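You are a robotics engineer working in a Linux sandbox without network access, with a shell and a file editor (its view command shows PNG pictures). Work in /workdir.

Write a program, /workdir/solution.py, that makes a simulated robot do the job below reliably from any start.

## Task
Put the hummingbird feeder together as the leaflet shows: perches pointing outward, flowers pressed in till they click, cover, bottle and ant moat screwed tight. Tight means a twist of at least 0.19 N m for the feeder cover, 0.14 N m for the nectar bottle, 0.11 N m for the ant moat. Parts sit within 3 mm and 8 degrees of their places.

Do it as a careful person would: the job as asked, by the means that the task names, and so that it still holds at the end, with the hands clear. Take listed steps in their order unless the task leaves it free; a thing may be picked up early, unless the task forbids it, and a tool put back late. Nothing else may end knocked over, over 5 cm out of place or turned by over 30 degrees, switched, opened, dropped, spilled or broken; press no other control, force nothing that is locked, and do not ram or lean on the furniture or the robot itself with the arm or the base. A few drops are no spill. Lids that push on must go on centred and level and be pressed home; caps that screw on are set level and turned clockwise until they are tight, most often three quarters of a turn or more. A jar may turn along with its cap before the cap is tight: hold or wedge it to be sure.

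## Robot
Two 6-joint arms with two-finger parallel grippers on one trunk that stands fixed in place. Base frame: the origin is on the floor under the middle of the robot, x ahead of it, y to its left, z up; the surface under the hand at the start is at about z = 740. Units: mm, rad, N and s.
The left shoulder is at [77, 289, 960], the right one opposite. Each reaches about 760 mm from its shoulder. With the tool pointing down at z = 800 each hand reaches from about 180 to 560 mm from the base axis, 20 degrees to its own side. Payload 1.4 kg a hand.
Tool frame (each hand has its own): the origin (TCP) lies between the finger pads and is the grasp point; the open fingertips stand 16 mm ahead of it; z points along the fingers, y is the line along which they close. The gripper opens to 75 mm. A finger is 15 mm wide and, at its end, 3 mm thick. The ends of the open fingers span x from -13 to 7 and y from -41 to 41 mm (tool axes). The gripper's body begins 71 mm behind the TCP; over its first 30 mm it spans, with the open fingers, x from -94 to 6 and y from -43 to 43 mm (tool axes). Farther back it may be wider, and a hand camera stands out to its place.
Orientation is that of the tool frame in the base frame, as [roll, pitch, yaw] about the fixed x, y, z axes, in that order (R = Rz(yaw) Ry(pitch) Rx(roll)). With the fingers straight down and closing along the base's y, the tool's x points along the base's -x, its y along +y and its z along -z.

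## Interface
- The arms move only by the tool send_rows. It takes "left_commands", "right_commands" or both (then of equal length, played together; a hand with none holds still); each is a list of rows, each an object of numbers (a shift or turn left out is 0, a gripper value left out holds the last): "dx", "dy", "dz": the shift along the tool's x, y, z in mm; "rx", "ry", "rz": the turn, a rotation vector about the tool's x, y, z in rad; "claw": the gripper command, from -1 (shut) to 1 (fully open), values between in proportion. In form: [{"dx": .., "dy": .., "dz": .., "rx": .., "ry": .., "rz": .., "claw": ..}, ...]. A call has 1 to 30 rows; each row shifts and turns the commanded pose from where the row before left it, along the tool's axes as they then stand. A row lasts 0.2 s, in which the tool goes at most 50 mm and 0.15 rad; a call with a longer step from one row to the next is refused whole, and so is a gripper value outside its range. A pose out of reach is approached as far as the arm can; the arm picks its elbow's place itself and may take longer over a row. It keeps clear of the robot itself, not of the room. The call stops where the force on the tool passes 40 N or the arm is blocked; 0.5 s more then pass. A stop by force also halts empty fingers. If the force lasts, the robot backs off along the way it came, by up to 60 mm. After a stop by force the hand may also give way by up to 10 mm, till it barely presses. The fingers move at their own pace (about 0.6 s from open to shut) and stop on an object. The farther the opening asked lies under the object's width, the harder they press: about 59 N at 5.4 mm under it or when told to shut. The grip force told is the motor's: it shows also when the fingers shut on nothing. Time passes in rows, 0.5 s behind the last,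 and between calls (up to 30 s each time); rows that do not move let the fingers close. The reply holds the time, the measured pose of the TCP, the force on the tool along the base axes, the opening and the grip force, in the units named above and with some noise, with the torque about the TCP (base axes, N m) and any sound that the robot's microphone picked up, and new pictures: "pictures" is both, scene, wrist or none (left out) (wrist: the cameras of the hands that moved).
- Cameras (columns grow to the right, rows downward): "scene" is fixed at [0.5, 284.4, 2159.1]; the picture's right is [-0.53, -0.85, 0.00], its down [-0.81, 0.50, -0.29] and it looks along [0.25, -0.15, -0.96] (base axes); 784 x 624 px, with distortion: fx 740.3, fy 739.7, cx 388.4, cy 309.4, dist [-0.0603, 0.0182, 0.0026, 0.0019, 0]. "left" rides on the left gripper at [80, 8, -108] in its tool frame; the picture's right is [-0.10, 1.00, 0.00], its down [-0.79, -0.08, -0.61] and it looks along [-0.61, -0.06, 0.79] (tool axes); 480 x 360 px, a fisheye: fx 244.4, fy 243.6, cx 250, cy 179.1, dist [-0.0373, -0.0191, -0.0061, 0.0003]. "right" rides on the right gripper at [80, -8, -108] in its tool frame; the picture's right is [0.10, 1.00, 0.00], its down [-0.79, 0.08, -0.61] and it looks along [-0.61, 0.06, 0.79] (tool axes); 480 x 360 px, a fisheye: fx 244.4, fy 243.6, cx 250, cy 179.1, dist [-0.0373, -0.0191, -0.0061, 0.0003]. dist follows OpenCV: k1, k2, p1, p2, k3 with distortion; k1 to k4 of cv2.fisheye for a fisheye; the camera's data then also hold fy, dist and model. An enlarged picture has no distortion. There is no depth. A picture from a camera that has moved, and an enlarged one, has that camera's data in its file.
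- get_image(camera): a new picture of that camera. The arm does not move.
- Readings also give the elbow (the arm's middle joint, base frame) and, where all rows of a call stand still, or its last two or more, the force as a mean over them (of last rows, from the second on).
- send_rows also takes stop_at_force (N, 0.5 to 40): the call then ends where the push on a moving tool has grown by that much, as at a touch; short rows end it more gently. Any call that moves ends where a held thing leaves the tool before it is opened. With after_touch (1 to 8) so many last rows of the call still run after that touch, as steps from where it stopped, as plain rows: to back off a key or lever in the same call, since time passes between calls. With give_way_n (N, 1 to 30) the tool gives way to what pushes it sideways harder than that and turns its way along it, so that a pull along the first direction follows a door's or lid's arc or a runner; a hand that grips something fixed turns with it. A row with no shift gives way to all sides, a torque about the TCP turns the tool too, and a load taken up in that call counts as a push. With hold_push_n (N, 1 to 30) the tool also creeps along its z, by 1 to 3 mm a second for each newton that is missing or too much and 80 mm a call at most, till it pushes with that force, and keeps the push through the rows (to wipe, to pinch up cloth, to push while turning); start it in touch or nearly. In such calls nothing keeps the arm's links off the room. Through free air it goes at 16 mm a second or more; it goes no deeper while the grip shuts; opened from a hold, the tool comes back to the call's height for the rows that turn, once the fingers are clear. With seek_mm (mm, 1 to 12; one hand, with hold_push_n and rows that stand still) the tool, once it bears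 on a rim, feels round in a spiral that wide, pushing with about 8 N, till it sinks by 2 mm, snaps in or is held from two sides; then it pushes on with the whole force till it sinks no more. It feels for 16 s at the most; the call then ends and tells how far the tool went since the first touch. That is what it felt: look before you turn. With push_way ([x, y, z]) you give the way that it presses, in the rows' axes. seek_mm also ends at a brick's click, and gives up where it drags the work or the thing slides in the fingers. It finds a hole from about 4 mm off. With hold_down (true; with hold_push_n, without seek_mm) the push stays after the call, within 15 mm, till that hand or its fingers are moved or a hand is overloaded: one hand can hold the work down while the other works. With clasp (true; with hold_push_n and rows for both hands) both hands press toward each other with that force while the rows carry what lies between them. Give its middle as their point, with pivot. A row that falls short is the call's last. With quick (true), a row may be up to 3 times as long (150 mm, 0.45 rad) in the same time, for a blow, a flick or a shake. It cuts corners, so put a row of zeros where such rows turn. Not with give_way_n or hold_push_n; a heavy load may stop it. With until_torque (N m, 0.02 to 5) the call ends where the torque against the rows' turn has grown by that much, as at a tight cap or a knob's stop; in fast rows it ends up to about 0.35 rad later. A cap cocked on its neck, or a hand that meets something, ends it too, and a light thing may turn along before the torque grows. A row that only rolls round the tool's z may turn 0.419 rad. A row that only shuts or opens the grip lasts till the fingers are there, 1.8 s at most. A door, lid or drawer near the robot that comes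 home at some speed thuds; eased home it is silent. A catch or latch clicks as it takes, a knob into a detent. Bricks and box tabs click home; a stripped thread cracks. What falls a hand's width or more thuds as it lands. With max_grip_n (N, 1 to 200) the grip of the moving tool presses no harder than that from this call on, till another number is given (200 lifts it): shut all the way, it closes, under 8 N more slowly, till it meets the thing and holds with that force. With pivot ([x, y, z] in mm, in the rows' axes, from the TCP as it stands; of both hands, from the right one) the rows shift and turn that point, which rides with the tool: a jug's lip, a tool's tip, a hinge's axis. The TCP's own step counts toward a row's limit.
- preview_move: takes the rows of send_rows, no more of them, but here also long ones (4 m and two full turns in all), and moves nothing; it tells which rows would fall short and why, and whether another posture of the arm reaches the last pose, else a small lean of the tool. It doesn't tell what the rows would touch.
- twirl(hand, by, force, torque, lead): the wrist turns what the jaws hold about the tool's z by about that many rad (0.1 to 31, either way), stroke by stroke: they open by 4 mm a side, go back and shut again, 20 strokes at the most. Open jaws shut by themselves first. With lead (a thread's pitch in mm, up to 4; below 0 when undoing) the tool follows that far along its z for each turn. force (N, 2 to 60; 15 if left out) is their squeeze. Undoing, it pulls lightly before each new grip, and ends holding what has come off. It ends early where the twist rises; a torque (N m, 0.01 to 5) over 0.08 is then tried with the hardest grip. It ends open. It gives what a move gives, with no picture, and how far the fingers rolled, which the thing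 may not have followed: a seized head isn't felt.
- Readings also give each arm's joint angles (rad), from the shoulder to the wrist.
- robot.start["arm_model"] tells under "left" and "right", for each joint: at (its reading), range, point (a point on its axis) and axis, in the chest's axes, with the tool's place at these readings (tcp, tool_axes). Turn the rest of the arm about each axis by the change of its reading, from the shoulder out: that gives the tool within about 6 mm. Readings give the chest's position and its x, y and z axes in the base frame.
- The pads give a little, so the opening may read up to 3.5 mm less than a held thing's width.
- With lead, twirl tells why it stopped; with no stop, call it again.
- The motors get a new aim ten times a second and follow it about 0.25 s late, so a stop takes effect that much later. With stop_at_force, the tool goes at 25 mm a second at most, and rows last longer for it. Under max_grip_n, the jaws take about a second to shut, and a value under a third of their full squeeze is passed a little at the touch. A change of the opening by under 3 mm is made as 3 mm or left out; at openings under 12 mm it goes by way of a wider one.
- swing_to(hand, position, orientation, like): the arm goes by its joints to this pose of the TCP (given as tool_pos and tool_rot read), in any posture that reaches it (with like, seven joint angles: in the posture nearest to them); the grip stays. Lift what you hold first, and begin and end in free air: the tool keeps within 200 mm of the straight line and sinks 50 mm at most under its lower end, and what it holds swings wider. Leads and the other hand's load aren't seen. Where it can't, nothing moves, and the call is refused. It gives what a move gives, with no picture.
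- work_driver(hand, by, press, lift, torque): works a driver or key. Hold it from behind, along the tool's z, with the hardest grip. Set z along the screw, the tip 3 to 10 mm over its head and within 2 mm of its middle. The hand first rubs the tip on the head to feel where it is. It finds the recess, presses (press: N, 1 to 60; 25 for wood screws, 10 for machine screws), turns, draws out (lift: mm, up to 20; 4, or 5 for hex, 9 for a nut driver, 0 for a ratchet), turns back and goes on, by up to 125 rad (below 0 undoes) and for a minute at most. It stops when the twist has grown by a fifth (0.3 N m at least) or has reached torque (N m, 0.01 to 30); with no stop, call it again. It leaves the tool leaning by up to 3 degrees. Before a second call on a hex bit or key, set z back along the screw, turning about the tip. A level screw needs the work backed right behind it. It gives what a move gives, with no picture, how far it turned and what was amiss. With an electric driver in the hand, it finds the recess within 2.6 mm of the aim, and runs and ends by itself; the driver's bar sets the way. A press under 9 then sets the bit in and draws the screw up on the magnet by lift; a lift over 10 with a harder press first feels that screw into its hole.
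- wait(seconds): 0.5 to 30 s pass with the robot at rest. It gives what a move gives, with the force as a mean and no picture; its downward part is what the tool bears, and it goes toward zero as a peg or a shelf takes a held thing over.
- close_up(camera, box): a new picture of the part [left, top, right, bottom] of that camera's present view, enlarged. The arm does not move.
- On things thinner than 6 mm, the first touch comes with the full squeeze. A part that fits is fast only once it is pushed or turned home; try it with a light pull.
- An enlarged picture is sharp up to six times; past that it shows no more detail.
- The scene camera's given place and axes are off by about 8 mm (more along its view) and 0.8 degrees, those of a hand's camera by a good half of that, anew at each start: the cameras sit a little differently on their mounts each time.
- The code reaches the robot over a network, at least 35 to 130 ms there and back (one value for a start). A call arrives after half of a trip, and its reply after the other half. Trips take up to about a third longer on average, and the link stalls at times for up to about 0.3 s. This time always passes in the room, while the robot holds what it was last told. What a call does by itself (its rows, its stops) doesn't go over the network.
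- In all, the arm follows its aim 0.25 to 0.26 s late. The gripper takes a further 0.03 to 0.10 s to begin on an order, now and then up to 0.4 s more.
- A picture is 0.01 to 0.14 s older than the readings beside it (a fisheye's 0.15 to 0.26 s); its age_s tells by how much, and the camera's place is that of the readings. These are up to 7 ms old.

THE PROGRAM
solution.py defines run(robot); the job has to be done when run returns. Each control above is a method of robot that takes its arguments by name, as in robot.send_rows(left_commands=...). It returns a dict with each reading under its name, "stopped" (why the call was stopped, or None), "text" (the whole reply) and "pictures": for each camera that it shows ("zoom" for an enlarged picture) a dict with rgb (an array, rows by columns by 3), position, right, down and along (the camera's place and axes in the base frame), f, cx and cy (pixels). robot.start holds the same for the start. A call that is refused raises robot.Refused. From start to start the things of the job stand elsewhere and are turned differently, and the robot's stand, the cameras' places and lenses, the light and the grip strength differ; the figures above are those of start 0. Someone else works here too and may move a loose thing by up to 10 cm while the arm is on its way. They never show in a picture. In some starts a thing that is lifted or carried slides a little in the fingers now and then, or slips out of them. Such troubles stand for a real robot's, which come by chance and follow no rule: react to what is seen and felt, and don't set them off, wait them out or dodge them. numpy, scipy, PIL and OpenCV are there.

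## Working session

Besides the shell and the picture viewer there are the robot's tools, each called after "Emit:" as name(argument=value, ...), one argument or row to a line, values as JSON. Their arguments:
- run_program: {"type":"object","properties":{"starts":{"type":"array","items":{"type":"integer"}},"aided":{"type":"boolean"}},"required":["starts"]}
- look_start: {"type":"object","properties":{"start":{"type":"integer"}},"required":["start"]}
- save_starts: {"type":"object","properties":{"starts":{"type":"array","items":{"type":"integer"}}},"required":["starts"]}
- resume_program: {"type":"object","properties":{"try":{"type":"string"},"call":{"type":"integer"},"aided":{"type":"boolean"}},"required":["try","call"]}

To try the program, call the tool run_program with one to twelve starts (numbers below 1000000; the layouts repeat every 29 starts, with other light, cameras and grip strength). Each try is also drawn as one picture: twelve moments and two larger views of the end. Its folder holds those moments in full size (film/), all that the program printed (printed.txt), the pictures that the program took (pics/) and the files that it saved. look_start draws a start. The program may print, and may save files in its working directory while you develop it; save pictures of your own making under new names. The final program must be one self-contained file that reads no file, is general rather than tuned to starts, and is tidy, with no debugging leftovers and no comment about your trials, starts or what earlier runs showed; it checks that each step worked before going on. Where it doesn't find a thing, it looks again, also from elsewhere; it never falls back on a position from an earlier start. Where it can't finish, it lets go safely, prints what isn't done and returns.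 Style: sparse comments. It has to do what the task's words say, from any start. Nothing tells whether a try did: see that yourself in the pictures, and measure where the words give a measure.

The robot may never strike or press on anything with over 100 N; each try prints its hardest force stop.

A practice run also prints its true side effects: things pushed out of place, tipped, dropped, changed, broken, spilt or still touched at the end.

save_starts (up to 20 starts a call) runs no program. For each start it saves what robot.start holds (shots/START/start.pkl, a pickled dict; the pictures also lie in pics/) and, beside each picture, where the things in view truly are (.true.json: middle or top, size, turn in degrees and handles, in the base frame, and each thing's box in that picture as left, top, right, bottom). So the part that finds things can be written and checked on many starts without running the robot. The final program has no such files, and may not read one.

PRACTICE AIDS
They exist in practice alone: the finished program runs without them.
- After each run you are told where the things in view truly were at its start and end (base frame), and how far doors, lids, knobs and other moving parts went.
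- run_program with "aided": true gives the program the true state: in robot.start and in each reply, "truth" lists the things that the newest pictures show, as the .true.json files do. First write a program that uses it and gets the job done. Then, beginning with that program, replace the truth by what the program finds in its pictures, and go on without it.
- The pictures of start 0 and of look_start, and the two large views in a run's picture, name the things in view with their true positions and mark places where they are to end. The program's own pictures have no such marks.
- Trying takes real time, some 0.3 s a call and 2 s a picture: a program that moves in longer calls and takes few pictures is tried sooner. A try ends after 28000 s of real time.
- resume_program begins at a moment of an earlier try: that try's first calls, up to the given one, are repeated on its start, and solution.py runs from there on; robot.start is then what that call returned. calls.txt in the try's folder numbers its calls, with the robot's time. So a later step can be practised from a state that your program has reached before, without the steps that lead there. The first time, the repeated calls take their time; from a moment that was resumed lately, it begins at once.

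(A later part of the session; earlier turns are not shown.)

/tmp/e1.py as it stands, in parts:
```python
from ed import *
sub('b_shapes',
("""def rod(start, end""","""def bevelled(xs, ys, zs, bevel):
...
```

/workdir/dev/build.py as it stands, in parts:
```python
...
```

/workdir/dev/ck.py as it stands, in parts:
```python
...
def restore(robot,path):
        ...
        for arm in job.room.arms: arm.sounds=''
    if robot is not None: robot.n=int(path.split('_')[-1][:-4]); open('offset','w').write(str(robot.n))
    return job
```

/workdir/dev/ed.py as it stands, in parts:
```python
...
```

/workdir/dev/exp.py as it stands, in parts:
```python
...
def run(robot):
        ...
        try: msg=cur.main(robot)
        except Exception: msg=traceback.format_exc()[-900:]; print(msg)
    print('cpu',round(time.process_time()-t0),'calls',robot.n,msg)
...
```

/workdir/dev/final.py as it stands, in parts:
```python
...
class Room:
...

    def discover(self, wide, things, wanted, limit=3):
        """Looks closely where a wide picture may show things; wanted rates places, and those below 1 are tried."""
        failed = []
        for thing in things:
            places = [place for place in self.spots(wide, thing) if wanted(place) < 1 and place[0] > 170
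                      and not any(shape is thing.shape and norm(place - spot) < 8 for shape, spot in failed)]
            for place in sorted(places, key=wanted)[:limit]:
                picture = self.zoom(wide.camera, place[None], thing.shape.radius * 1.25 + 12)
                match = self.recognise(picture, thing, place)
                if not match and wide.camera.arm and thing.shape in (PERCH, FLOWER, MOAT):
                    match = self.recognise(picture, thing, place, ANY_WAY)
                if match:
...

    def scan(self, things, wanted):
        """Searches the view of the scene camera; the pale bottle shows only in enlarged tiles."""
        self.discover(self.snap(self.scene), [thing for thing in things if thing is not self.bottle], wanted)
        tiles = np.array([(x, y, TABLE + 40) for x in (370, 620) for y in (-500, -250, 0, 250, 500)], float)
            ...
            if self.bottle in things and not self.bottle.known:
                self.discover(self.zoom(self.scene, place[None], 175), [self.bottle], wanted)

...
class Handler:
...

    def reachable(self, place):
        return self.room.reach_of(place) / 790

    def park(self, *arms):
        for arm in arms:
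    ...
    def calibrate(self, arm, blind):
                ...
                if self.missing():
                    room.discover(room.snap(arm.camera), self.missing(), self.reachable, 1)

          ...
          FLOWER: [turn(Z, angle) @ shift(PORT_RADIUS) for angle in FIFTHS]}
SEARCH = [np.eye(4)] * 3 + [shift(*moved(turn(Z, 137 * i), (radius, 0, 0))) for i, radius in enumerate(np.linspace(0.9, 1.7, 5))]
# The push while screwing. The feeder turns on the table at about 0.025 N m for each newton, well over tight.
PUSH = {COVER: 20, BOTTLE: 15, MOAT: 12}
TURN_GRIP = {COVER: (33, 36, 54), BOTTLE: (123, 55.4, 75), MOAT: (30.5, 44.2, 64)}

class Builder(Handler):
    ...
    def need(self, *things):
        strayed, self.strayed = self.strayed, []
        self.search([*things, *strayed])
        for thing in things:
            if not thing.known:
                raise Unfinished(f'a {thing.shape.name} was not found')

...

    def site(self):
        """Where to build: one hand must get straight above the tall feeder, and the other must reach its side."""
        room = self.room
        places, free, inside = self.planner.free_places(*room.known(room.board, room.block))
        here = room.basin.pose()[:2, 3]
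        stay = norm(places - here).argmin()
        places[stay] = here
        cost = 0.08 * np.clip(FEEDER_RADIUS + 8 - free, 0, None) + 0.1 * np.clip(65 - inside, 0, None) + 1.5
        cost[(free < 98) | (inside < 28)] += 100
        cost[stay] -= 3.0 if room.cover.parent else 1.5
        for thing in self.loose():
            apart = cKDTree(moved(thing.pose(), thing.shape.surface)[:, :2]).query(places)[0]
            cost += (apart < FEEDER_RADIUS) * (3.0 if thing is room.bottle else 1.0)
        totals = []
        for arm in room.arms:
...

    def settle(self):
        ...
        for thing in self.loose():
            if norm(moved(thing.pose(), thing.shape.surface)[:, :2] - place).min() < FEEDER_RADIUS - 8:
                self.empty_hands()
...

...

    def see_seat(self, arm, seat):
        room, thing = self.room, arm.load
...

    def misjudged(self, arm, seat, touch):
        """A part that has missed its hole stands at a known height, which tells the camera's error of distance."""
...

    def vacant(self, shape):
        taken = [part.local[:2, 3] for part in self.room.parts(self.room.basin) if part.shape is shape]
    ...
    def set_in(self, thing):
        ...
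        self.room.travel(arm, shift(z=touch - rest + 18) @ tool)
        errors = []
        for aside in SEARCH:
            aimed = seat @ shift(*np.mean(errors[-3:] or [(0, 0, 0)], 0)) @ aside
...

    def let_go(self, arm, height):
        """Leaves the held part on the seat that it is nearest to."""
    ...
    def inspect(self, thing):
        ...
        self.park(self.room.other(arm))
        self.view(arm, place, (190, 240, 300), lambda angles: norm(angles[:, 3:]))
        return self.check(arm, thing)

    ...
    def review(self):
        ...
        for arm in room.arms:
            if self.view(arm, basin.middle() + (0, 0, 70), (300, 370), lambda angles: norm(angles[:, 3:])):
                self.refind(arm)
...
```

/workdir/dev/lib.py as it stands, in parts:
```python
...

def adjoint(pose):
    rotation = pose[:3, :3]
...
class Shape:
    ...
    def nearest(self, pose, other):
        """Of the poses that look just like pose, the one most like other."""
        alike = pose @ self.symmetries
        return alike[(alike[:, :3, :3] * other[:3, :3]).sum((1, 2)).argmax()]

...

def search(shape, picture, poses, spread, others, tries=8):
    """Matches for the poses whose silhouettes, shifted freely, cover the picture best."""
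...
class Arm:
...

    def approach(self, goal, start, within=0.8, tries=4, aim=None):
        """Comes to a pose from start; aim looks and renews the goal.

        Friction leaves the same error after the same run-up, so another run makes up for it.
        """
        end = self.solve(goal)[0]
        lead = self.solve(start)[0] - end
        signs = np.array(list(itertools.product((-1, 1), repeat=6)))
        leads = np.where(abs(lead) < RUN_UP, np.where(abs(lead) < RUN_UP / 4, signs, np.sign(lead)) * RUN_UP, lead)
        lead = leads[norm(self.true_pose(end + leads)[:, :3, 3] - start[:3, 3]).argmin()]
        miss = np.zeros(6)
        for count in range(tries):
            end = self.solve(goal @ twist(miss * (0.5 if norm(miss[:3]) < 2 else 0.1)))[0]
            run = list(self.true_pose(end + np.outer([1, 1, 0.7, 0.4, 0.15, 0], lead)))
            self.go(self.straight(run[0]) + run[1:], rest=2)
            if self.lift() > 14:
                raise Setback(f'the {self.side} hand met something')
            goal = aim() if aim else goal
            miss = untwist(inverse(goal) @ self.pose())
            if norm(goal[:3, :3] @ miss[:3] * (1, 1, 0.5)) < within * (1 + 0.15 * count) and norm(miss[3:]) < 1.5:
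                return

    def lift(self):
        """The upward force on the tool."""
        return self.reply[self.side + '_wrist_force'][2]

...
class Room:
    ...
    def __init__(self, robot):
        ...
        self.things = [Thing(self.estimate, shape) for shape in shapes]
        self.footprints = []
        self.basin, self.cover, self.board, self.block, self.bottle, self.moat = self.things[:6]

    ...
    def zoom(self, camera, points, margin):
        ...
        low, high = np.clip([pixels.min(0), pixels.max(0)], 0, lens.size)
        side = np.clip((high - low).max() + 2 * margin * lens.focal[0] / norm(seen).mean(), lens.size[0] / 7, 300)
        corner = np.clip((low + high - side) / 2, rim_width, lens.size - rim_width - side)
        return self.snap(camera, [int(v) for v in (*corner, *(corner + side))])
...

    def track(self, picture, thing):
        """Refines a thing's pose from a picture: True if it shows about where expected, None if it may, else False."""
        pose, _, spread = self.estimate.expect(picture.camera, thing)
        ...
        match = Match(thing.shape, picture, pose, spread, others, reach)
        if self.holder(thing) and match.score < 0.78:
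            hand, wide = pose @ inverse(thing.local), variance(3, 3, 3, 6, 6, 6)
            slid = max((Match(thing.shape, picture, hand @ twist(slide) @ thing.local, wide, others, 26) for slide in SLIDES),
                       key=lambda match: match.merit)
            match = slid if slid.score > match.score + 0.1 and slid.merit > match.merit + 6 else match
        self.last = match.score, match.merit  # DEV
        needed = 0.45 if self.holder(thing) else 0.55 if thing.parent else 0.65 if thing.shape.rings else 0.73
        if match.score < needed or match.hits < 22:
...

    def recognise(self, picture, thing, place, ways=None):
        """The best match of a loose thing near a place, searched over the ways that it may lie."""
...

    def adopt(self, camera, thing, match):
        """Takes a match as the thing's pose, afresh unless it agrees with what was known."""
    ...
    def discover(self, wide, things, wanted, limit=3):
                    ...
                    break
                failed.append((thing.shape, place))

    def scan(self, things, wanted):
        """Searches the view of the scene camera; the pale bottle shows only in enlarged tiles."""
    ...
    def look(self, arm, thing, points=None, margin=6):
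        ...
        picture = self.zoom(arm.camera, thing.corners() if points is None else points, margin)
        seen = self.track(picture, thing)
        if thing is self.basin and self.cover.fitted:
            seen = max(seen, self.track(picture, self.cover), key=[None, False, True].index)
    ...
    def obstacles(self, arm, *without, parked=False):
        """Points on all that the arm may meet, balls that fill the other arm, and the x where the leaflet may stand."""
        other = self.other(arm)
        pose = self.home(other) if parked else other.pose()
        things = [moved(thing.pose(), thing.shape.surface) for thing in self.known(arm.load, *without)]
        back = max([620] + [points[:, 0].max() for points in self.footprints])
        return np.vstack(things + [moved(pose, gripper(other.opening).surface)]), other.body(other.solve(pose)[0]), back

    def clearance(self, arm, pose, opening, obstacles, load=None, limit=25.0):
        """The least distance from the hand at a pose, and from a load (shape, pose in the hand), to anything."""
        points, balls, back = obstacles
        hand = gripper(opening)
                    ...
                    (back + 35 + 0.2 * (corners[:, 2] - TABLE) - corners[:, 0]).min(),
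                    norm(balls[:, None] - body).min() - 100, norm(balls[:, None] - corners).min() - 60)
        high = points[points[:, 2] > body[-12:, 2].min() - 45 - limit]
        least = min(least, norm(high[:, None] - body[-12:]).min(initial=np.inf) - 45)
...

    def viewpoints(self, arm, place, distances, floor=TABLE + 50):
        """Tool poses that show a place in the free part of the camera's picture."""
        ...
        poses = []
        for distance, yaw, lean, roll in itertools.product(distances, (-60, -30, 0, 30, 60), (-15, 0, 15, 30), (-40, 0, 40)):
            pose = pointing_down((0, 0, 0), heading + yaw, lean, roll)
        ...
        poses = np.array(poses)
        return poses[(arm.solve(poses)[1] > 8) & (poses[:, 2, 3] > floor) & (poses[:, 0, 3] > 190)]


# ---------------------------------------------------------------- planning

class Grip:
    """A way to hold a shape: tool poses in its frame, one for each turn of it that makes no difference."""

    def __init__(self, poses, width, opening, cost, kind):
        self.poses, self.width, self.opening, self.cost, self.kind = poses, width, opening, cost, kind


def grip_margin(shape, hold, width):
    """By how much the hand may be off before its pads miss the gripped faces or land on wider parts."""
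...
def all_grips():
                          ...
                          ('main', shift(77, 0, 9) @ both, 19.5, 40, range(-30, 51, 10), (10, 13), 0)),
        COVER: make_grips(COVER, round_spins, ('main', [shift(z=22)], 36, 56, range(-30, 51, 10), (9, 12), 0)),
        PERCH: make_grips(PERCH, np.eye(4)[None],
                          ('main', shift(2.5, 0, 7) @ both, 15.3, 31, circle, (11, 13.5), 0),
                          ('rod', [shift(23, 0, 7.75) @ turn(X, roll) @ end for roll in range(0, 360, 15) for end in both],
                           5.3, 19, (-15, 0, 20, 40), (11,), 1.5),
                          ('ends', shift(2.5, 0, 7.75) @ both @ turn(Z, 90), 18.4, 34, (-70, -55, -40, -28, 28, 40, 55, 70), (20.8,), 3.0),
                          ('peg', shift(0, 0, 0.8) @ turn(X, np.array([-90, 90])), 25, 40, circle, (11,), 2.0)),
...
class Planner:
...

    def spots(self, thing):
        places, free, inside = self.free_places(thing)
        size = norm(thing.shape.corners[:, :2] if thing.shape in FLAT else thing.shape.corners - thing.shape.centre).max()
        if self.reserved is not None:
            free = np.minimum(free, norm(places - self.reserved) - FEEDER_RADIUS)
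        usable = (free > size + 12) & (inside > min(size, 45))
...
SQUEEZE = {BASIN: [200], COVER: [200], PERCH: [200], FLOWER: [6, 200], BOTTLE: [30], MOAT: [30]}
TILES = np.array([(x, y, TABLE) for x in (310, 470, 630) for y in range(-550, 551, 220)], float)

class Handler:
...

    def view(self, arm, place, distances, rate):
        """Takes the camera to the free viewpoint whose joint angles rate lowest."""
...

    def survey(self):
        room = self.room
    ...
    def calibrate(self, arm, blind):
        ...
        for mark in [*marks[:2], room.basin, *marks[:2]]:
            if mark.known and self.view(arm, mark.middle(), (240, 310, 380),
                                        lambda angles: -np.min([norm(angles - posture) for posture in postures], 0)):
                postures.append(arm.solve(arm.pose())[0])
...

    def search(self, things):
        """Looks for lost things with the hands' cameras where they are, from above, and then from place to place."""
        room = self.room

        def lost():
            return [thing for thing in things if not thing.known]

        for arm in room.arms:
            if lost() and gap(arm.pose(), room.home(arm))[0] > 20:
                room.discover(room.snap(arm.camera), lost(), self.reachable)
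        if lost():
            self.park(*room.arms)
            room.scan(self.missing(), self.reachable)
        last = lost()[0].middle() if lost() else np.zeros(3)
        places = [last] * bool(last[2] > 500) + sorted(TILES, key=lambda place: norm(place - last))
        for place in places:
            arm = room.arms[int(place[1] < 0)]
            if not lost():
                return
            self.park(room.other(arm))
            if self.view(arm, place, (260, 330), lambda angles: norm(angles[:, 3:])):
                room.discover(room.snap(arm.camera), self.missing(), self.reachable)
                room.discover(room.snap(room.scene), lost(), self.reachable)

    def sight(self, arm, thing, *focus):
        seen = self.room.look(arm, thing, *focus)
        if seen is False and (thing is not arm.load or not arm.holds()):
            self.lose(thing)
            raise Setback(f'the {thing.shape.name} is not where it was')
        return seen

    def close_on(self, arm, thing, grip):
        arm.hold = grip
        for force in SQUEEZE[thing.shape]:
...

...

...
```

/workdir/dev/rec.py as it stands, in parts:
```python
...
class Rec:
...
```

```bash
cd /workdir/dev; python - < /tmp/e1.py; cat > /tmp/e2.py <<'E'
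from ed import *
sub('g_plan',
("shift(23, 0, 7.75)","shift(23, 0, 7.88)"),("shift(2.5, 0, 7.75) @ both @ turn(Z, 90), 18.4","shift(2.5, 0, 7.88) @ both @ turn(Z, 90), 18.6"),
("both, 15.3, 31","both, 15.6, 31"),("(z=22)], 36, 56","(z=22)], 36.8, 56"),
("""    def spots(self, thing):
""","""    def way(self, place):
        \"\"\"Where the feeder's axis passes on its way to a place: once it has parts, it is slid there.\"\"\"
        basin = self.room.basin
        return np.linspace(basin.pose()[:2, 3], place, 7)[1 if self.room.parts(basin) else -1:]

    def spots(self, thing):
"""),
("free = np.minimum(free, norm(places - self.reserved) - FEEDER_RADIUS)","free = np.minimum(free, norm(places - self.way(self.reserved)[:, None]).min(0) - FEEDER_RADIUS)"))
cut('e_arm',"    def approach(","    def lift(",'''    def approach(self, goal, start, within=0.8, tries=4, aim=None):
        """Comes to a pose from start and tells by how much it missed; aim looks and renews the goal.

        Friction leaves the same error after the same run-up, so another run makes up for it.
        """
        first, end = goal, self.solve(goal)[0]
        lead = self.solve(start)[0] - end
        signs = np.array(list(itertools.product((-1, 1), repeat=6)))
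        leads = np.where(abs(lead) < RUN_UP, np.where(abs(lead) < RUN_UP / 4, signs, np.sign(lead)) * RUN_UP, lead)
        lead = leads[norm(self.true_pose(end + leads)[:, :3, 3] - start[:3, 3]).argmin()]
        limits, miss = np.array([LOWEST + 0.7, HIGHEST - 0.7]) + self.joints.error(end), np.zeros(6)
        for count in range(tries):
            end = self.solve(goal @ twist(miss * (0.5 if norm(miss[:3]) < 2 else 0.1)))[0]
            run = list(self.true_pose(np.clip(end + np.outer([1, 1, 0.7, 0.4, 0.15, 0], lead), *limits)))
            self.go(self.straight(run[0]) + run[1:], rest=2)
            if self.lift() > 14:
                raise Setback(f'the {self.side} hand met something')
            goal = aim() if aim else goal
            miss = untwist(inverse(goal) @ self.pose())
            off = norm(goal[:3, :3] @ miss[:3] * (1, 1, 0.5))
            if off < within * (1 + 0.15 * count) and norm(miss[3:]) < 1.5 or not alike(first, goal):
                break
        return max(off, norm(miss[3:]) / 2)

''')
sub('a_geometry',("def adjoint(pose):",'''def alike(a, b, distance=12, angle=14):
    return all(np.less(gap(a, b), (distance, angle)))


def adjoint(pose):'''))
sub('b_shapes',("""        alike = pose @ self.symmetries
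        return alike[(alike[:, :3, :3]""","""        twins = pose @ self.symmetries
        return twins[(twins[:, :3, :3]"""))
sub('f_room',
("CHEST = ","FLIPS = {shape: shift(z=waist) @ turn(X, 180) @ shift(z=-waist) for shape, waist in ((BOTTLE, 95.4), (FLOWER, 1.3))}\nCHEST = "),
("        self.footprints = []\n","        self.footprints, self.hints, self.lenience = [], [], 0.0\n"),
("""        side = np.clip((high - low).max() + 2 * margin * lens.focal[0] / norm(seen).mean(), lens.size[0] / 7, 300)
""","""        scale = lens.focal[0] / norm(seen).mean()
        side = np.clip((high - low).max() + 2 * margin * scale, max(lens.size[0] / 7, 87 * scale), 300)
"""),
("""    def track(self, picture, thing):
""","""    def track(self, picture, thing, thorough=True):
"""),
("""        if self.holder(thing) and match.score < 0.78:
            hand, wide = pose @ inverse(thing.local), variance(3, 3, 3, 6, 6, 6)
""","""        wide = variance(3, 3, 3, 6, 6, 6)
        if thorough and self.holder(thing) and match.score < 0.78:
            hand = pose @ inverse(thing.local)
"""),
("""        self.last = match.score, match.merit  # DEV
        needed = 0.45 if self.holder(thing) else""","""        if thorough and thing.shape in FLIPS and self.root(thing) is thing:
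            flipped = Match(thing.shape, picture, match.pose @ FLIPS[thing.shape], wide, others, 10)
            if flipped.merit > match.merit + 10 and flipped.score > 0.7:
                print('   flipped', thing.shape.name, match.merit, flipped.merit)  # DEV
                thing.hang(thing.parent, picture.camera.pose() @ flipped.pose, wide)
                match = flipped
        self.last = match.score, match.merit  # DEV
        needed = 0.45 if self.holder(thing) and thorough else"""))
cut('f_room',"    def recognise(","    def adopt(",'''    def floors(self, thing, eye, place):
        """Heights of the surfaces that a thing may lie on, if it is seen towards a place."""
        floors = [TABLE]
        for other in self.known() if thing.shape not in FLAT else ():
            pose, core = other.pose(), other.shape.core
            if other.shape in FLAT and core.entry(moved(inverse(pose), eye), (place - eye)[None] @ pose[:3, :3])[0] < np.inf:
                floors.append(pose[2, 3] + core.high[2])
        return floors

    def recognise(self, picture, thing, place, ways=None):
        """The best match of a loose thing near a place, searched over the ways that it may lie."""
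        shape, eye, parts = thing.shape, picture.camera.pose(), self.parts(thing)
        whole = shape.carrying([(part.shape, inverse(thing.pose()) @ part.pose(), part.fitted) for part in parts])
        others, last = self.around(picture.camera, thing, *parts), inverse(eye) @ thing.pose()
        spread = variance(20, 20, 20, 2, 2, 10) if shape in FLAT else variance(20, 20, 20, 12, 12, 12)

        def unmoved(match):
            return thing.known and shape not in FLAT and alike(shape.nearest(match.pose, last), last)

        def worth(match):
            return match.merit - 4 * (abs(tilt(eye @ match.pose) - USUAL_TILT[shape]) > 6) + 12 * unmoved(match)

        matches = [Match(whole, picture, last, spread, others, 12)] if thing.known else []
        for floor in self.floors(thing, eye[:3, 3], place):
            poses = []
            for way in ways or (ALL_ROUND if parts else LIKELY[shape]):
                pose = shape.resting(way, place, floor)
                rise = (moved(pose, shape.centre)[2] - place[2]) / (eye[2, 3] - place[2])
                poses.append(inverse(eye) @ shift(*(rise * (eye[:3, 3] - place))[:2]) @ pose)
            poses = [pose for pose in poses if moved(pose, shape.centre)[2] > 40]
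            matches += search(whole, picture, poses, spread, others) if poses else []
        if not matches:
            return None
        best = max(matches, key=worth)
        if shape in FLIPS:
            best = max(best, Match(whole, picture, best.pose @ FLIPS[shape], spread, others, 10), key=worth)
        if (thing.known or parts) and best.score > 0.5:
            twins = shape.nearest(best.pose, last) @ shape.symmetries[:None if parts else 1]
            matches = [Match(whole, picture, pose, spread, others, 3) for pose in twins]
            best = max(matches, key=lambda match: match.merit + 8 * (match is matches[0]))
        foot = moved(eye @ best.pose, shape.corners)[:, 2].min() - TABLE
        doubt = 12 + 0.04 * norm(best.pose[:3, 3])
        self.last = best.score, best.merit, foot  # DEV
        needed = 0.6 if parts else 0.65 if shape.rings or unmoved(best) else 0.75 - self.lenience
        if best.score > needed and best.merit > 20 - 80 * self.lenience and -doubt < foot < doubt + 35 * (shape not in FLAT):
            return best

''')
sub('f_room',
("""                failed.append((thing.shape, place))
""","""                failed.append((thing.shape, place))
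        self.hints += failed
"""),
("""        seen = self.track(picture, thing)
        if thing is self.basin""","""        if arm.load not in (None, thing):
            self.estimate.loosen(arm.load, self.doubt(arm.load, 0.2))
            self.track(picture, arm.load, thorough=False)
        seen = self.track(picture, thing)
        if thing is self.basin"""),
("""        \"\"\"Points on all that the arm may meet, balls that fill the other arm, and the x where the leaflet may stand.\"\"\"
        other = self.other(arm)
""","""        \"\"\"Points on all that the arm may meet, the large solids, balls that fill the other arm, and the leaflet's least x.\"\"\"
        other, things = self.other(arm), self.known(arm.load, *without)
"""),
("""        things = [moved(thing.pose(), thing.shape.surface) for thing in self.known(arm.load, *without)]
        back = max([620] + [points[:, 0].max() for points in self.footprints])
        return np.vstack(things + [moved(pose, gripper(other.opening).surface)]), other.body(other.solve(pose)[0]), back
""","""        points = [moved(thing.pose(), thing.shape.surface) for thing in things] + [moved(pose, gripper(other.opening).surface)]
        solids = [(thing.shape.core, inverse(thing.pose())) for thing in things if thing.shape.radius > 50]
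        back = max([620] + [corners[:, 0].max() for corners in self.footprints])
        return np.vstack(points), solids, other.body(other.solve(pose)[0]), back
"""),
("points, balls, back = obstacles","points, solids, balls, back = obstacles"),
("""norm(balls[:, None] - corners).min() - 60)
""","""norm(balls[:, None] - corners).min() - 60,
                    *(solid.distance(moved(local, corners), limit) for solid, local in solids))
"""),
("(-15, 0, 15, 30), (-40, 0, 40)):","leans, (-40, 0, 40)):"),
("def viewpoints(self, arm, place, distances, floor=TABLE + 50):","def viewpoints(self, arm, place, distances, leans, floor):"),
("(poses[:, 0, 3] > 190)]",'''(poses[:, 0, 3] > 190)]

    def hidden(self, arm, eyes, points, *without):
        """The share of the points that is hidden from each of these places of an arm's camera."""
        other = self.other(arm)
        screens = [(thing.shape, thing.pose()) for thing in self.known(*without)] + [(gripper(other.opening), other.pose())]
        blocked = np.zeros((len(points), len(eyes)), bool)
        for row, point in zip(blocked, points):
            row |= (norm(np.cross(other.body()[:, None] - point, unit(eyes - point))) < 50).any(0)
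            for shape, pose in screens:
                for piece in shape.pieces:
                    row |= piece.entry(moved(inverse(pose), point), (eyes - point) @ pose[:3, :3]) < 1
        return blocked.mean(0)'''))
cut('h_job',"    def view(","    def survey(",'''    def view(self, arm, points, distances, rate, *without, leans=(-15, 0, 15, 30)):
        """Takes the camera to a free viewpoint that has little in its way and rates low by its joint angles and direction."""
        room, place = self.room, points.mean(0)
        floor = TABLE + (210 if not room.bottle.known else 110 if self.missing() else 70)
        poses = room.viewpoints(arm, place, distances, leans, floor)
        eyes = (poses @ arm.camera.local)[:, :3, 3]
        costs = rate(arm.solve(poses)[0], unit(eyes - place)) + 300 * room.hidden(arm, eyes, points, *without)
        obstacles, load = room.obstacles(arm), arm.load and (arm.load.shape, arm.load.local)
        for pose in poses[np.argsort(costs + 1000 * self.planner.failed(arm, poses))]:
            if room.clearance(arm, pose, arm.opening, obstacles, load, 50) > 40:
                self.planner.tried = arm, pose
                room.travel(arm, pose)
                return True

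    def views(self, count, arm, points, distances, *without, **options):
        """Yields at viewpoints that show points from different sides."""
        sides = []

        def rate(angles, ways):
            return 0.3 * norm(angles[:, 3:]) + sum(250 * np.clip(ways @ side - 0.4, 0, None) for side in sides)

        while len(sides) < count and self.view(arm, points, distances, rate, *without, **options):
            sides.append(unit(arm.camera.pose()[:3, 3] - points.mean(0)))
            yield

''')
sub('h_job',
("""self.view(arm, mark.middle(), (240, 310, 380),
                                        lambda angles: -np.min([norm(angles - posture) for posture in postures], 0)):""",
"""self.view(arm, mark.middle()[None], (240, 310, 380),
                                        lambda angles, _: -np.min([norm(angles - posture) for posture in postures], 0), mark):"""))
cut('h_job',"    def search(","    def sight(",'''    def search(self, things):
        """Looks for lost things with the hands' cameras where they are, from above, and then from place to place."""
        room = self.room

        def lost():
            return [thing for thing in things if not thing.known]

        def visit(place, count, distances):
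            arm = room.arms[int(place[1] < 0)]
            self.park(room.other(arm))
            for _ in self.views(count, arm, place + box((-8, 8), (-8, 8), [0]), distances):
                room.discover(room.snap(arm.camera), self.missing(), self.reachable)
                if not lost():
                    return

        room.hints = []
        for arm in room.arms:
            if lost() and gap(arm.pose(), room.home(arm))[0] > 20:
                room.discover(room.snap(arm.camera), lost(), self.reachable)
        for room.lenience in (0.0, 0.12):
            if lost():
                self.park(*room.arms)
                room.scan(self.missing(), self.reachable)
            tiles, visited = list(TILES), []
            while lost() and tiles:
                shapes, last = [thing.shape for thing in lost()], lost()[0].middle()
                hints = [place for shape, place in room.hints if shape in shapes] + [last] * bool(last[2] > 500)
                hints = [place for place in hints if all(norm(place - spot) > 45 for spot in visited)]
                if hints and len(visited) < 8:
                    visited.append(min(hints, key=lambda place: norm(place - last)))
                    visit(visited[-1], 2, (220, 280))
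                else:
                    tiles.sort(key=lambda place: norm(place - last))
                    visit(tiles.pop(0), 1, (260, 330))
        room.lenience = 0.0

''')
sub('h_job',
("[(x, y, TABLE) for x in (310, 470, 630)","[(x, y, TABLE + 8) for x in (310, 470, 630)"),
("""            distance, angle = gap(planned, thing.shape.nearest(thing.pose(), planned))
            return distance < 12 and angle < 14
""","""            return alike(planned, thing.shape.nearest(thing.pose(), planned))
"""),
("""            arm.approach(goal @ shift(z=-back), goal @ shift(z=-back - 12), 0.9, 1 if back else 4,
                         aim if thing.shape is FLOWER and not back else None)
        if not as_planned():
            return False
""","""            miss = arm.approach(goal @ shift(z=-back), goal @ shift(z=-back - 12), 0.9, 1 if back else 4,
                                aim if thing.shape is FLOWER and not back else None)
        if not as_planned():
            return False
        if miss > (2.5 if thing.shape in PLACES else 5):
            raise Setback(f'the hand did not get to the {thing.shape.name}')
"""),
("np.linalg.LinAlgError)","np.linalg.LinAlgError, cv2.error)"))
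sub('h_job',("2.5 if thing.shape in PLACES else 5","2.5 if thing.shape in HANDLES else 5"))
E
python - < /tmp/e2.py
```

```text
(no output)
```

```bash
cd /workdir/dev; cat > /tmp/e3.py <<'E'
from ed import *
sub('f_room',
("self.footprints, self.hints, self.lenience = [], [], 0.0","self.footprints, self.hints = [], []"),
("def recognise(self, picture, thing, place, ways=None):","def recognise(self, picture, thing, place, lenience=0.0, ways=None):"),
("0.75 - self.lenience","0.75 - lenience"),("80 * self.lenience","80 * lenience"),
("def discover(self, wide, things, wanted, limit=3):","def discover(self, wide, things, lenience=0.0, limit=3):"),
('''"""Looks closely where a wide picture may show things; wanted rates places, and those below 1 are tried."""''','''"""Looks closely where a wide picture may show things."""'''),
("if wanted(place) < 1 and place[0] > 170","if self.reach_of(place) < 790 and place[0] > 170"),
("sorted(places, key=wanted)","sorted(places, key=self.reach_of)"),
("match = self.recognise(picture, thing, place)\n","match = self.recognise(picture, thing, place, lenience)\n"),
("self.recognise(picture, thing, place, ANY_WAY)","self.recognise(picture, thing, place, lenience, ANY_WAY)"),
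("def scan(self, things, wanted):","def scan(self, things):"),
("if thing is not self.bottle], wanted)","if thing is not self.bottle])"),
("[self.bottle], wanted)","[self.bottle])"))
sub('h_job',
("""    def reachable(self, place):
        return self.room.reach_of(place) / 790

""",""),
("""        room.scan(self.missing(), self.reachable)
        for arm""","""        room.scan(self.missing())
        for arm"""),
("self.missing(), self.reachable, 1)","self.missing(), limit=1)"))
cut('h_job',"    def search(","    def sight(",'''    def search(self, things, lenience=0.0):
        """Looks for lost things with the hands' cameras where they are, from above, and then from place to place."""
        room, tiles, visited = self.room, list(TILES), []

        def lost():
            return [thing for thing in things if not thing.known]

        def visit(place, count, distances):
            arm = room.arms[int(place[1] < 0)]
            self.park(room.other(arm))
            for _ in self.views(count, arm, place + box((-8, 8), (-8, 8), [0]), distances):
                room.discover(room.snap(arm.camera), lost() if lenience else self.missing(), lenience)
                if not lost():
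                    return

        room.hints = []
        for arm in room.arms:
            if lost() and gap(arm.pose(), room.home(arm))[0] > 20:
                room.discover(room.snap(arm.camera), lost())
        if lost():
            self.park(*room.arms)
            room.scan(self.missing())
        while lost() and tiles:
            shapes, last = [thing.shape for thing in lost()], lost()[0].middle()
            hints = [place for shape, place in room.hints if shape in shapes] + [last] * bool(last[2] > 500)
            hints = [place for place in hints if all(norm(place - spot) > 45 for spot in visited)]
            if hints and len(visited) < 6:
                visited.append(min(hints, key=lambda place: norm(place - last)))
                visit(visited[-1], 2, (220, 280))
            else:
                tiles.sort(key=lambda place: norm(place - last))
                visit(tiles.pop(0), 1, (260, 330))
                if len(tiles) % 6 == 0:
                    room.discover(room.snap(room.scene), lost())

''')
sub('i_feeder',
("""        self.search([*things, *strayed])
""","""        self.search([*things, *strayed])
        self.search(things, lenience=0.12)
"""),
("COVER: (33, 36, 54)","COVER: (33, 36.8, 55)"),
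("""    def site(self):
""","""    def apart(self, things, place):
        \"\"\"How near things come to the feeder's axis on its way to a place.\"\"\"
        points = [moved(thing.pose(), thing.shape.surface)[:, :2] for thing in things]
        return cKDTree(np.vstack([*points, (0, 0)])).query(self.planner.way(place))[0].min(0)

    def site(self):
"""),
("""        places, free, inside = self.planner.free_places(*room.known(room.board, room.block))
        here = room.basin.pose()[:2, 3]
        stay = norm(places - here).argmin()
        places[stay] = here
""","""        places, _, inside = self.planner.free_places()
        here = room.basin.pose()[:2, 3]
        stay = norm(places - here).argmin()
        places[stay] = here
        free = self.apart([thing for thing in (room.board, room.block) if thing.known], places)
"""),
("""        cost[stay] -= 3.0 if room.cover.parent else 1.5
        for thing in self.loose():
            apart = cKDTree(moved(thing.pose(), thing.shape.surface)[:, :2]).query(places)[0]
            cost += (apart < FEEDER_RADIUS) * (3.0 if thing is room.bottle else 1.0)
""","""        cost[stay] -= 1.5
        if room.parts(room.basin):
            cost += np.minimum(norm(places - here), 1.5) + 0.02 * norm(places - here)
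        for thing in self.loose():
            cost += (self.apart([thing], places) < FEEDER_RADIUS) * (3.0 if thing is room.bottle else 1.0)
"""),
("if norm(moved(thing.pose(), thing.shape.surface)[:, :2] - place).min() < FEEDER_RADIUS - 8:","if self.apart([thing], place) < FEEDER_RADIUS - 8:"))
cut('i_feeder',"    def see_seat(","    def vacant(",'''    def see_seat(self, arm, seat, eyes):
        """Looks at the held part and its seat with the cameras of some arms: whether the seat shows."""
        room, thing = self.room, arm.load
        base = room.bottle if thing is room.moat else room.basin
        around = (self.parent(thing).pose() @ seat)[None, :3, 3], 55 if thing.shape in PLACES else 80
        verdicts = []
        for eye in eyes:
            verdicts.append(room.look(eye, base, *around * (base is room.basin)))
            if eye is not arm:
                room.look(eye, thing)
        if False in verdicts and True not in verdicts:
            self.lose(base)
            raise Setback('the feeder is not where it was')
        return True in verdicts

    def watch(self, arm, seat):
        """Has the other hand look at the held part and its seat from two sides, and stay; gives the arms that can see."""
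        room, thing, helper = self.room, arm.load, self.room.other(arm)
        points = moved(self.parent(thing).pose() @ seat, lathe([(20, HEIGHTS[thing.shape][1]), (10, HEIGHTS[thing.shape][0] + 30)], 4))
        eyes = [arm]
        with contextlib.suppress(Setback):
            for _ in self.views(2, helper, points, (230, 290, 350), thing, self.parent(thing), leans=(0, 15, 30, 45)):
                eyes = [arm, helper]
                room.look(helper, room.bottle if thing is room.moat else room.basin)
                room.look(helper, thing)
        return eyes

    def line_up(self, arm, seat, height, eyes):
        """Brings the held part to a height over its seat, looking after each move."""
        room, thing, sightings = self.room, arm.load, []

        def aim():
            sightings.append(self.see_seat(arm, seat, eyes))
            print('      over', self.robot.n, untwist(inverse(shift(z=height)) @ self.over(thing, seat)))  # DEV
            return self.parent(thing).pose() @ seat @ shift(z=height) @ inverse(thing.local)

        self.sight(arm, thing)
        goal = aim()
        if not alike(goal, arm.pose(), 40) or arm.approach(goal, shift(z=11) @ goal, 0.5, 6, aim) > 4:
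            raise Setback(f'the {thing.shape.name} could not be lined up')
        if not any(sightings) and not room.track(room.zoom(room.scene, room.basin.corners(), 20), room.basin):
            self.lose(room.basin)
            raise Setback('the feeder does not show')

    def misjudged(self, arm, seat, touch, eyes):
        """A part that has missed its hole stands at a known height, which tells the camera's error of distance."""
        arm.push(3, 4)
        self.sight(arm, arm.load)
        self.see_seat(arm, seat, eyes)
        place = self.over(arm.load, seat)[:3, 3]
        ray = unit(place - (inverse(self.parent(arm.load).pose() @ seat) @ arm.camera.pose())[:3, 3])
        print('   misjudged', self.robot.n, place - (0, 0, touch), ray)  # DEV
        return ray * np.clip((place[2] - touch) / min(ray[2], -0.5), -4, 4)

''')
cut('i_feeder',"        errors = []\n","    def let_go(",'''        errors, eyes = [], [arm]
        for count, aside in enumerate(SEARCH):
            if count == (0 if thing.shape in (BOTTLE, MOAT) else 2):
                errors, eyes = [], self.watch(arm, seat)
            aimed = seat @ shift(*np.mean(errors[-3:] or [(0, 0, 0)], 0)) @ aside
            self.line_up(arm, aimed, touch + 4, eyes)
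            if self.lower(arm, aimed):
                self.park(self.room.other(arm))
                return arm, aimed
            if len(eyes) == 1 and abs(self.height(arm, aimed) - touch) < 3.5:
                errors.append(self.misjudged(arm, seat, touch))
            arm.go(arm.straight(shift(z=touch + 12 - self.height(arm, aimed)) @ arm.pose()))
        raise Setback(f'the {thing.shape.name} did not go in')

    def lower(self, arm, seat):
        """Lowers the held part in two steps: whether it has gone into its seat."""
        touch, rest, _ = HEIGHTS[arm.load.shape]
        arm.sounds = ''
        for goal, limit in ((touch - 5.5, touch - 2.6), (rest - 1.5, (touch + rest) / 2)):
            arm.go(arm.straight(shift(z=min(0, goal - self.height(arm, seat))) @ arm.pose(), 2.0))
            print('   down', self.robot.n, self.height(arm, seat).round(1), round(max(limit, rest + 1.3), 1), arm.reply[arm.side + '_wrist_force'], arm.sounds)  # DEV
            if self.height(arm, seat) > max(limit, rest + 1.3) and not arm.sounds:
                return False
        return True

''')
sub('i_feeder',
("def misjudged(self, arm, seat, touch, eyes):","def misjudged(self, arm, seat, touch):"),
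("""        self.see_seat(arm, seat, eyes)
        place =""","""        self.see_seat(arm, seat, [arm])
        place ="""),
("SEARCH = [np.eye(4)] * 3 +","SEARCH = [np.eye(4)] * 4 +"),
("""        self.view(arm, place, (190, 240, 300), lambda angles: norm(angles[:, 3:]))
        return self.check(arm, thing)""","""        return any(self.check(arm, thing) for _ in self.views(2, arm, place[None], (190, 240, 300), thing))"""),
("""            if self.view(arm, basin.middle() + (0, 0, 70), (300, 370), lambda angles: norm(angles[:, 3:])):""",
"""            for _ in self.views(1, arm, moved(basin.pose(), [(0, 0, 85)]), (300, 370), *verdicts):"""),
("""        print('   tight', self.robot.n, untwist(thing.local))  # DEV
""","""        print('   tight', self.robot.n, untwist(thing.local))  # DEV
        if thing.local[2, 3] > HEIGHTS[thing.shape][2] + 2.8 and thing.failures < 5:
            self.stroke(arm, thing, ring[::-1], 360, push)
            raise Setback(f'the {thing.shape.name} jammed before it was home')
"""))
E
python - < /tmp/e3.py; python build.py; python -c "import lib"; python -m pyflakes final.py 2>&1 | head; grep -n "reachable\|wanted" src/* | head
python - <<'E'
s=open('/workdir/dev/rec.py').read()
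s=s.replace("            r=f(**kw); s.n+=1","            if s.n>s.cap: raise Capped()\n            r=f(**kw); s.n+=1").replace("class Rec:\n","class Capped(BaseException): pass\nclass Rec:\n    cap=1200\n")
open('/workdir/dev/rec.py','w').write(s)
s=open('/workdir/dev/exp.py').read()
s=s.replace("        except Exception: msg=traceback","        except Capped: msg='CAPPED'; print('Not finished: capped')\n        except Exception: msg=traceback")
open('/workdir/dev/exp.py','w').write(s)
s=open('/workdir/dev/ck.py').read()
s=s.replace("    if robot is not None:","    job.room.__dict__.setdefault('hints',[])\n    if robot is not None:")
open('/workdir/dev/ck.py','w').write(s)
E
```

```text
python3.13: No module named pyflakes
src/c_vision.py:32:        flat = wanted = (np.asarray(pixel) - self.middle) / self.focal
src/c_vision.py:35:            flat = flat + (wanted - seen) * (1 + self.fisheye * min(flat @ flat, 1.5))
```

```bash
cd /workdir/dev; cat > /tmp/e4.py <<'E'
from ed import *
sub('f_room',
("self.estimate.loosen(arm.load, self.doubt(arm.load, 0.2))","self.estimate.loosen(arm.load, variance(0.15, 0.15, 0.15, *[9 / arm.load.shape.radius] * 3))"),
("""        wide = variance(3, 3, 3, 6, 6, 6)
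        if thorough and self.holder(thing) and match.score < 0.78:""","""        wide, in_hand = variance(3, 3, 3, 6, 6, 6), thorough and thing.parent is picture.camera.parent is not None
        if in_hand and match.score < 0.78:"""),
("needed = 0.45 if self.holder(thing) and thorough else","needed = 0.45 if in_hand else"))
sub('i_feeder',
("(190, 240, 300), thing))","(190, 240, 300), thing)) or self.check(arm, thing)"),
("""                errors, eyes = [], self.watch(arm, seat)
""","""                errors, eyes = [], self.watch(arm, seat)
                self.planner.tried = arm, tool
"""))
E
python - < /tmp/e4.py; python build.py; cat fake.py; cat t15.py; ls /workdir/runs/043_start4 | grep ck_ | tr '\n' ' '; ls /workdir/runs/043_start2 | grep ck_ | tr '\n' ' '
```

```text
from exp import *
from truth import truth
class FR:
    n=0
    def __init__(s,k): s.start=pickle.load(open(f'/workdir/shots/{k}/start.pkl','rb'))
def fake(k,cls):
    job=cls(FR(k)); room=job.room
    for name,c,yaw,tl in truth(k):
        t=next((t for t in room.things if t.shape.name==name and not t.known),None)
        if t is None: continue
        way=turn(Z,yaw)@turn(Y,tl); p=t.shape.resting(way,c)
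        if t.shape in(PERCH,FLOWER) and c[2]>t.shape.centre@p[2,:3]+p[2,3]+3.5: p[2,3]=c[2]-t.shape.centre@p[2,:3]
        if t.shape is BASIN: p=way.copy(); p[:3,3]=c[0],c[1],TABLE
        t.hang(None,p,np.eye(6)); t.known=True
    room.footprints=[t.corners() for t in room.known()]
    return job
if __name__=='__main__':
    import lib
    g=all_grips(); lib.all_grips=lambda:g
    for k in range(29):
        job=fake(k,Builder); p,arm=job.site(); room=job.room
        near=[t.shape.name[:2] for t in room.known(room.basin,room.board,room.block) if norm(moved(t.pose(),t.shape.surface)[:,:2]-p).min()<FEEDER_RADIUS]
        d=job.dbg[arm.side]
        print(k,len(room.known()),arm.side,'cost %.1f'%d[0],d[1].round(),'free %.0f inside %.0f spare %.1f across %.0f reach %.0f'%d[2:],near)
from fake import *
import sys
import lib,time
g=all_grips(); lib.all_grips=lambda:g
def takes(job,t):
    P=job.planner; room=job.room; out=[]
    for arm in room.arms:
        ob=room.obstacles(arm,t,parked=True)
        for grip in P.grips[t.shape]:
            tools=t.pose()@grip.poses; s=P.strain(arm,tools,grip.opening)[0]
            out+=[(c+grip.cost/2,arm,grip,tool,ob) for c,tool in zip(s,tools) if np.isfinite(c)]
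    out.sort(key=lambda o:o[0]); good=[]
    for c,arm,grip,tool,ob in out[:600]:
        k=P.crowding(arm,tool,grip.opening,ob)
        if np.isfinite(k): good.append((round(c+k,1),grip.kind,round(180-tilt(tool))))
        if len(good)>1: break
    return len(out),good
def turned(job,t):
    if t.shape not in PLACES: return False
    import io,contextlib
    b=job.room.basin; old=b.local; job.hover=lambda c:(None,None)
    def stroke(arm,c,ring,angle,p): b.local=b.local@turn(Z,-angle); return 0,angle
    job.stroke=stroke
    with contextlib.redirect_stdout(io.StringIO()): job.present(t)
    return b.local is not old
def whole(k):
    t0=time.time()
    job=fake(k,Builder); room=job.room; P=job.planner; p=P.reserved=job.site(); bad=[]; n=[]
    for t in job.loose():
        if t is not room.cover and norm(moved(t.pose(),t.shape.surface)[:,:2]-p).min()<FEEDER_RADIUS-8:
            try: t.hang(None,(lambda m:m[-1][3]@inverse(inverse(t.pose())@m[0][2]))(P.plan(t,P.rests(t))),np.eye(6))
            except Setback: bad.append('clear-'+t.shape.name)
    try: P.plan(room.basin,[(shift(*p,TABLE)@turn(Z,y),0) for y in range(0,72,12)])
    except Setback: bad.append('basin')
    room.basin.hang(None,shift(*p,TABLE),np.eye(6))
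    room.cover.hang(room.basin,room.basin.pose()@shift(z=20.6),np.eye(6))
    for shape in list(HEIGHTS)[1:]:
        todo=[t for t in room.known() if t.shape is shape]
        for rnd in range(2):
          for t in sorted(todo,key=lambda t:norm(t.middle()[:2]-p)):
            par=job.parent(t); h=HEIGHTS[shape][1]
            try: a=turned(job,t); c,m=P.cheapest(t,job.seats(t)); m or P.plan(t,job.seats(t)); n.append(' '+'s'*a+shape.name[0]+str(len(m))+'R'*(m[0][1].kind=='rough')+'/%d'%(180-tilt(m[-1][3])+.5)+('!%d'%c if c>12*len(m)+2 else ''))
            except Setback:
                if not rnd: continue
                a=min(room.arms,key=lambda a:norm(a.shoulder[:2,3]-t.middle()[:2])); o=t.middle()[:2]-a.shoulder[:2,3]
                bad.append('%s(%.0f %.0f r%.0f y%.0f t%.0f %s)'%(t.shape.name[:2],*t.middle()[:2],norm(o),(yaw(t.pose())-np.degrees(np.arctan2(o[1],o[0]))+180)%360-180,tilt(t.pose()),takes(job,t)))
            t.hang(par,min([s for s,_ in job.seats(t)],key=lambda s:gap(s,m[-1][3])[0])@shift(z=HEIGHTS[shape][2]-h),np.eye(6)); t.fitted=True; todo.remove(t)
    n.append(' arcs '+' '.join(str([max(len(job.arc(a,t,l)) for a in room.arms) for l in (0,12,24)]) for t in (room.moat,)))
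    print(k,p.round().astype(int),''.join(n),*bad,'%ds'%(time.time()-t0),flush=True)
if __name__=='__main__':
    for k in (map(int,sys.argv[1:]) if sys.argv[1:] else range(29)): whole(k)
ck_131.pkl ck_162.pkl ck_208.pkl ck_258.pkl ck_287.pkl ck_378.pkl ck_426.pkl ck_49.pkl ck_544.pkl ck_601.pkl ck_634.pkl ck_667.pkl ck_144.pkl ck_165.pkl ck_192.pkl ck_236.pkl ck_293.pkl ck_337.pkl ck_361.pkl ck_392.pkl ck_423.pkl ck_456.pkl ck_486.pkl ck_49.pkl ck_688.pkl ck_811.pkl 
```

```bash
cd /workdir/dev; cat > t25.py <<'E'
from exp import *
import lib,sys,time
def tele(self,arm,goal,opening=None):
    path=self.route(arm,goal,arm.opening if opening is None else opening)
    arm.reading=arm.to_reading(goal); arm.joints.note(joint_angles(inverse(arm.shoulder)@arm.reading)[0])
    if opening: arm.opening=opening
def look(self,arm,thing,*a):
    cam=arm.camera; pose=inverse(cam.pose())@thing.pose()
    k=outline(thing.shape,pose,cam.lens,self.around(cam,thing))[0]; k0=outline(thing.shape,pose,cam.lens,[])[0]
    d=cam.pose()[:3,3]-thing.pose()[:3,3]
    print('    ',arm.side,thing.shape.name,len(k),'/',len(k0),'dist %.0f az %.0f el %.0f'%(norm(d),np.degrees(np.arctan2(d[1],d[0])),np.degrees(np.arcsin(unit(d)[2])))); return True
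lib.Room.travel=tele; lib.Room.look=look
for run,n,name in [a.split(':') for a in sys.argv[1:]]:
    job=ck.restore(None,folder('043_start'+run)+f'/ck_{n}.pkl'); room=job.room
    thing=next(t for t in room.things if t.shape.name==name and not t.fitted)
    arm,grip,take,tool,_=job.planner.plan(thing,job.seats(thing))[-1]
    sp=min([s for s,_ in job.seats(thing)],key=lambda s:gap(s,tool)[0])
    job.park(*room.arms); touch,rest,_=HEIGHTS[thing.shape]
    tele(room,arm,shift(z=touch-rest+18)@tool,grip.width); thing.hang(arm.hand,shift(z=touch-rest+18)@sp,np.eye(6)); arm.load=thing; arm.hold=grip
    seat=inverse(job.parent(thing).pose())@sp@shift(z=-rest)
    print(run,name,arm.side,sp[:3,3].round()); t=time.time(); print('  ',len(job.watch(arm,seat)),round(time.time()-t,1),'s')
E
OMP_NUM_THREADS=1 python t25.py 4:667:bottle 2:486:bottle 2:688:moat 1:950:bottle 5:202:perch 4:426:flower 6:474:bottle
```

```text
4 bottle right [ 400. -128.  781.]
     left basin 57 / 185 dist 382 az 81 el 36
     left bottle 136 / 226 dist 347 az 81 el 27
     left basin 57 / 185 dist 382 az 81 el 36
     left bottle 136 / 226 dist 347 az 81 el 27
   2 0.3 s
2 bottle right [286. -93. 781.]
     left basin 62 / 223 dist 323 az 102 el 37
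     left bottle 156 / 248 dist 287 az 102 el 27
     left basin 71 / 213 dist 321 az 58 el 35
     left bottle 140 / 245 dist 287 az 58 el 24
   2 0.2 s
2 moat right [ 300. -104.  938.]
     left bottle 196 / 198 dist 405 az 118 el 50
     left moat 110 / 114 dist 287 az 119 el 24
     left bottle 207 / 215 dist 360 az 74 el 56
     left moat 113 / 126 dist 227 az 74 el 28
   2 0.2 s
1 bottle right [378. -71. 781.]
     left basin 61 / 179 dist 380 az 128 el 34
     left bottle 199 / 226 dist 347 az 128 el 24
     left basin 71 / 214 dist 321 az 68 el 35
     left bottle 136 / 248 dist 287 az 68 el 24
   2 0.2 s
5 perch right [332. -68. 755.]
     left basin 104 / 140 dist 432 az 96 el 25
     left perch 29 / 32 dist 346 az 94 el 24
     left basin 104 / 140 dist 432 az 96 el 25
     left perch 29 / 32 dist 346 az 94 el 24
   2 0.2 s
4 flower left [419. -83. 773.]
     right basin 64 / 215 dist 340 az -116 el 36
     right flower 29 / 33 dist 347 az -117 el 24
     right basin 64 / 195 dist 368 az 161 el 36
     right flower 15 / 32 dist 347 az 169 el 27
   2 0.2 s
6 bottle right [302. -56. 781.]
     left basin 68 / 227 dist 323 az 107 el 37
     left bottle 161 / 247 dist 287 az 107 el 27
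     left basin 72 / 217 dist 320 az 62 el 35
     left bottle 160 / 248 dist 287 az 62 el 24
   2 0.3 s
```

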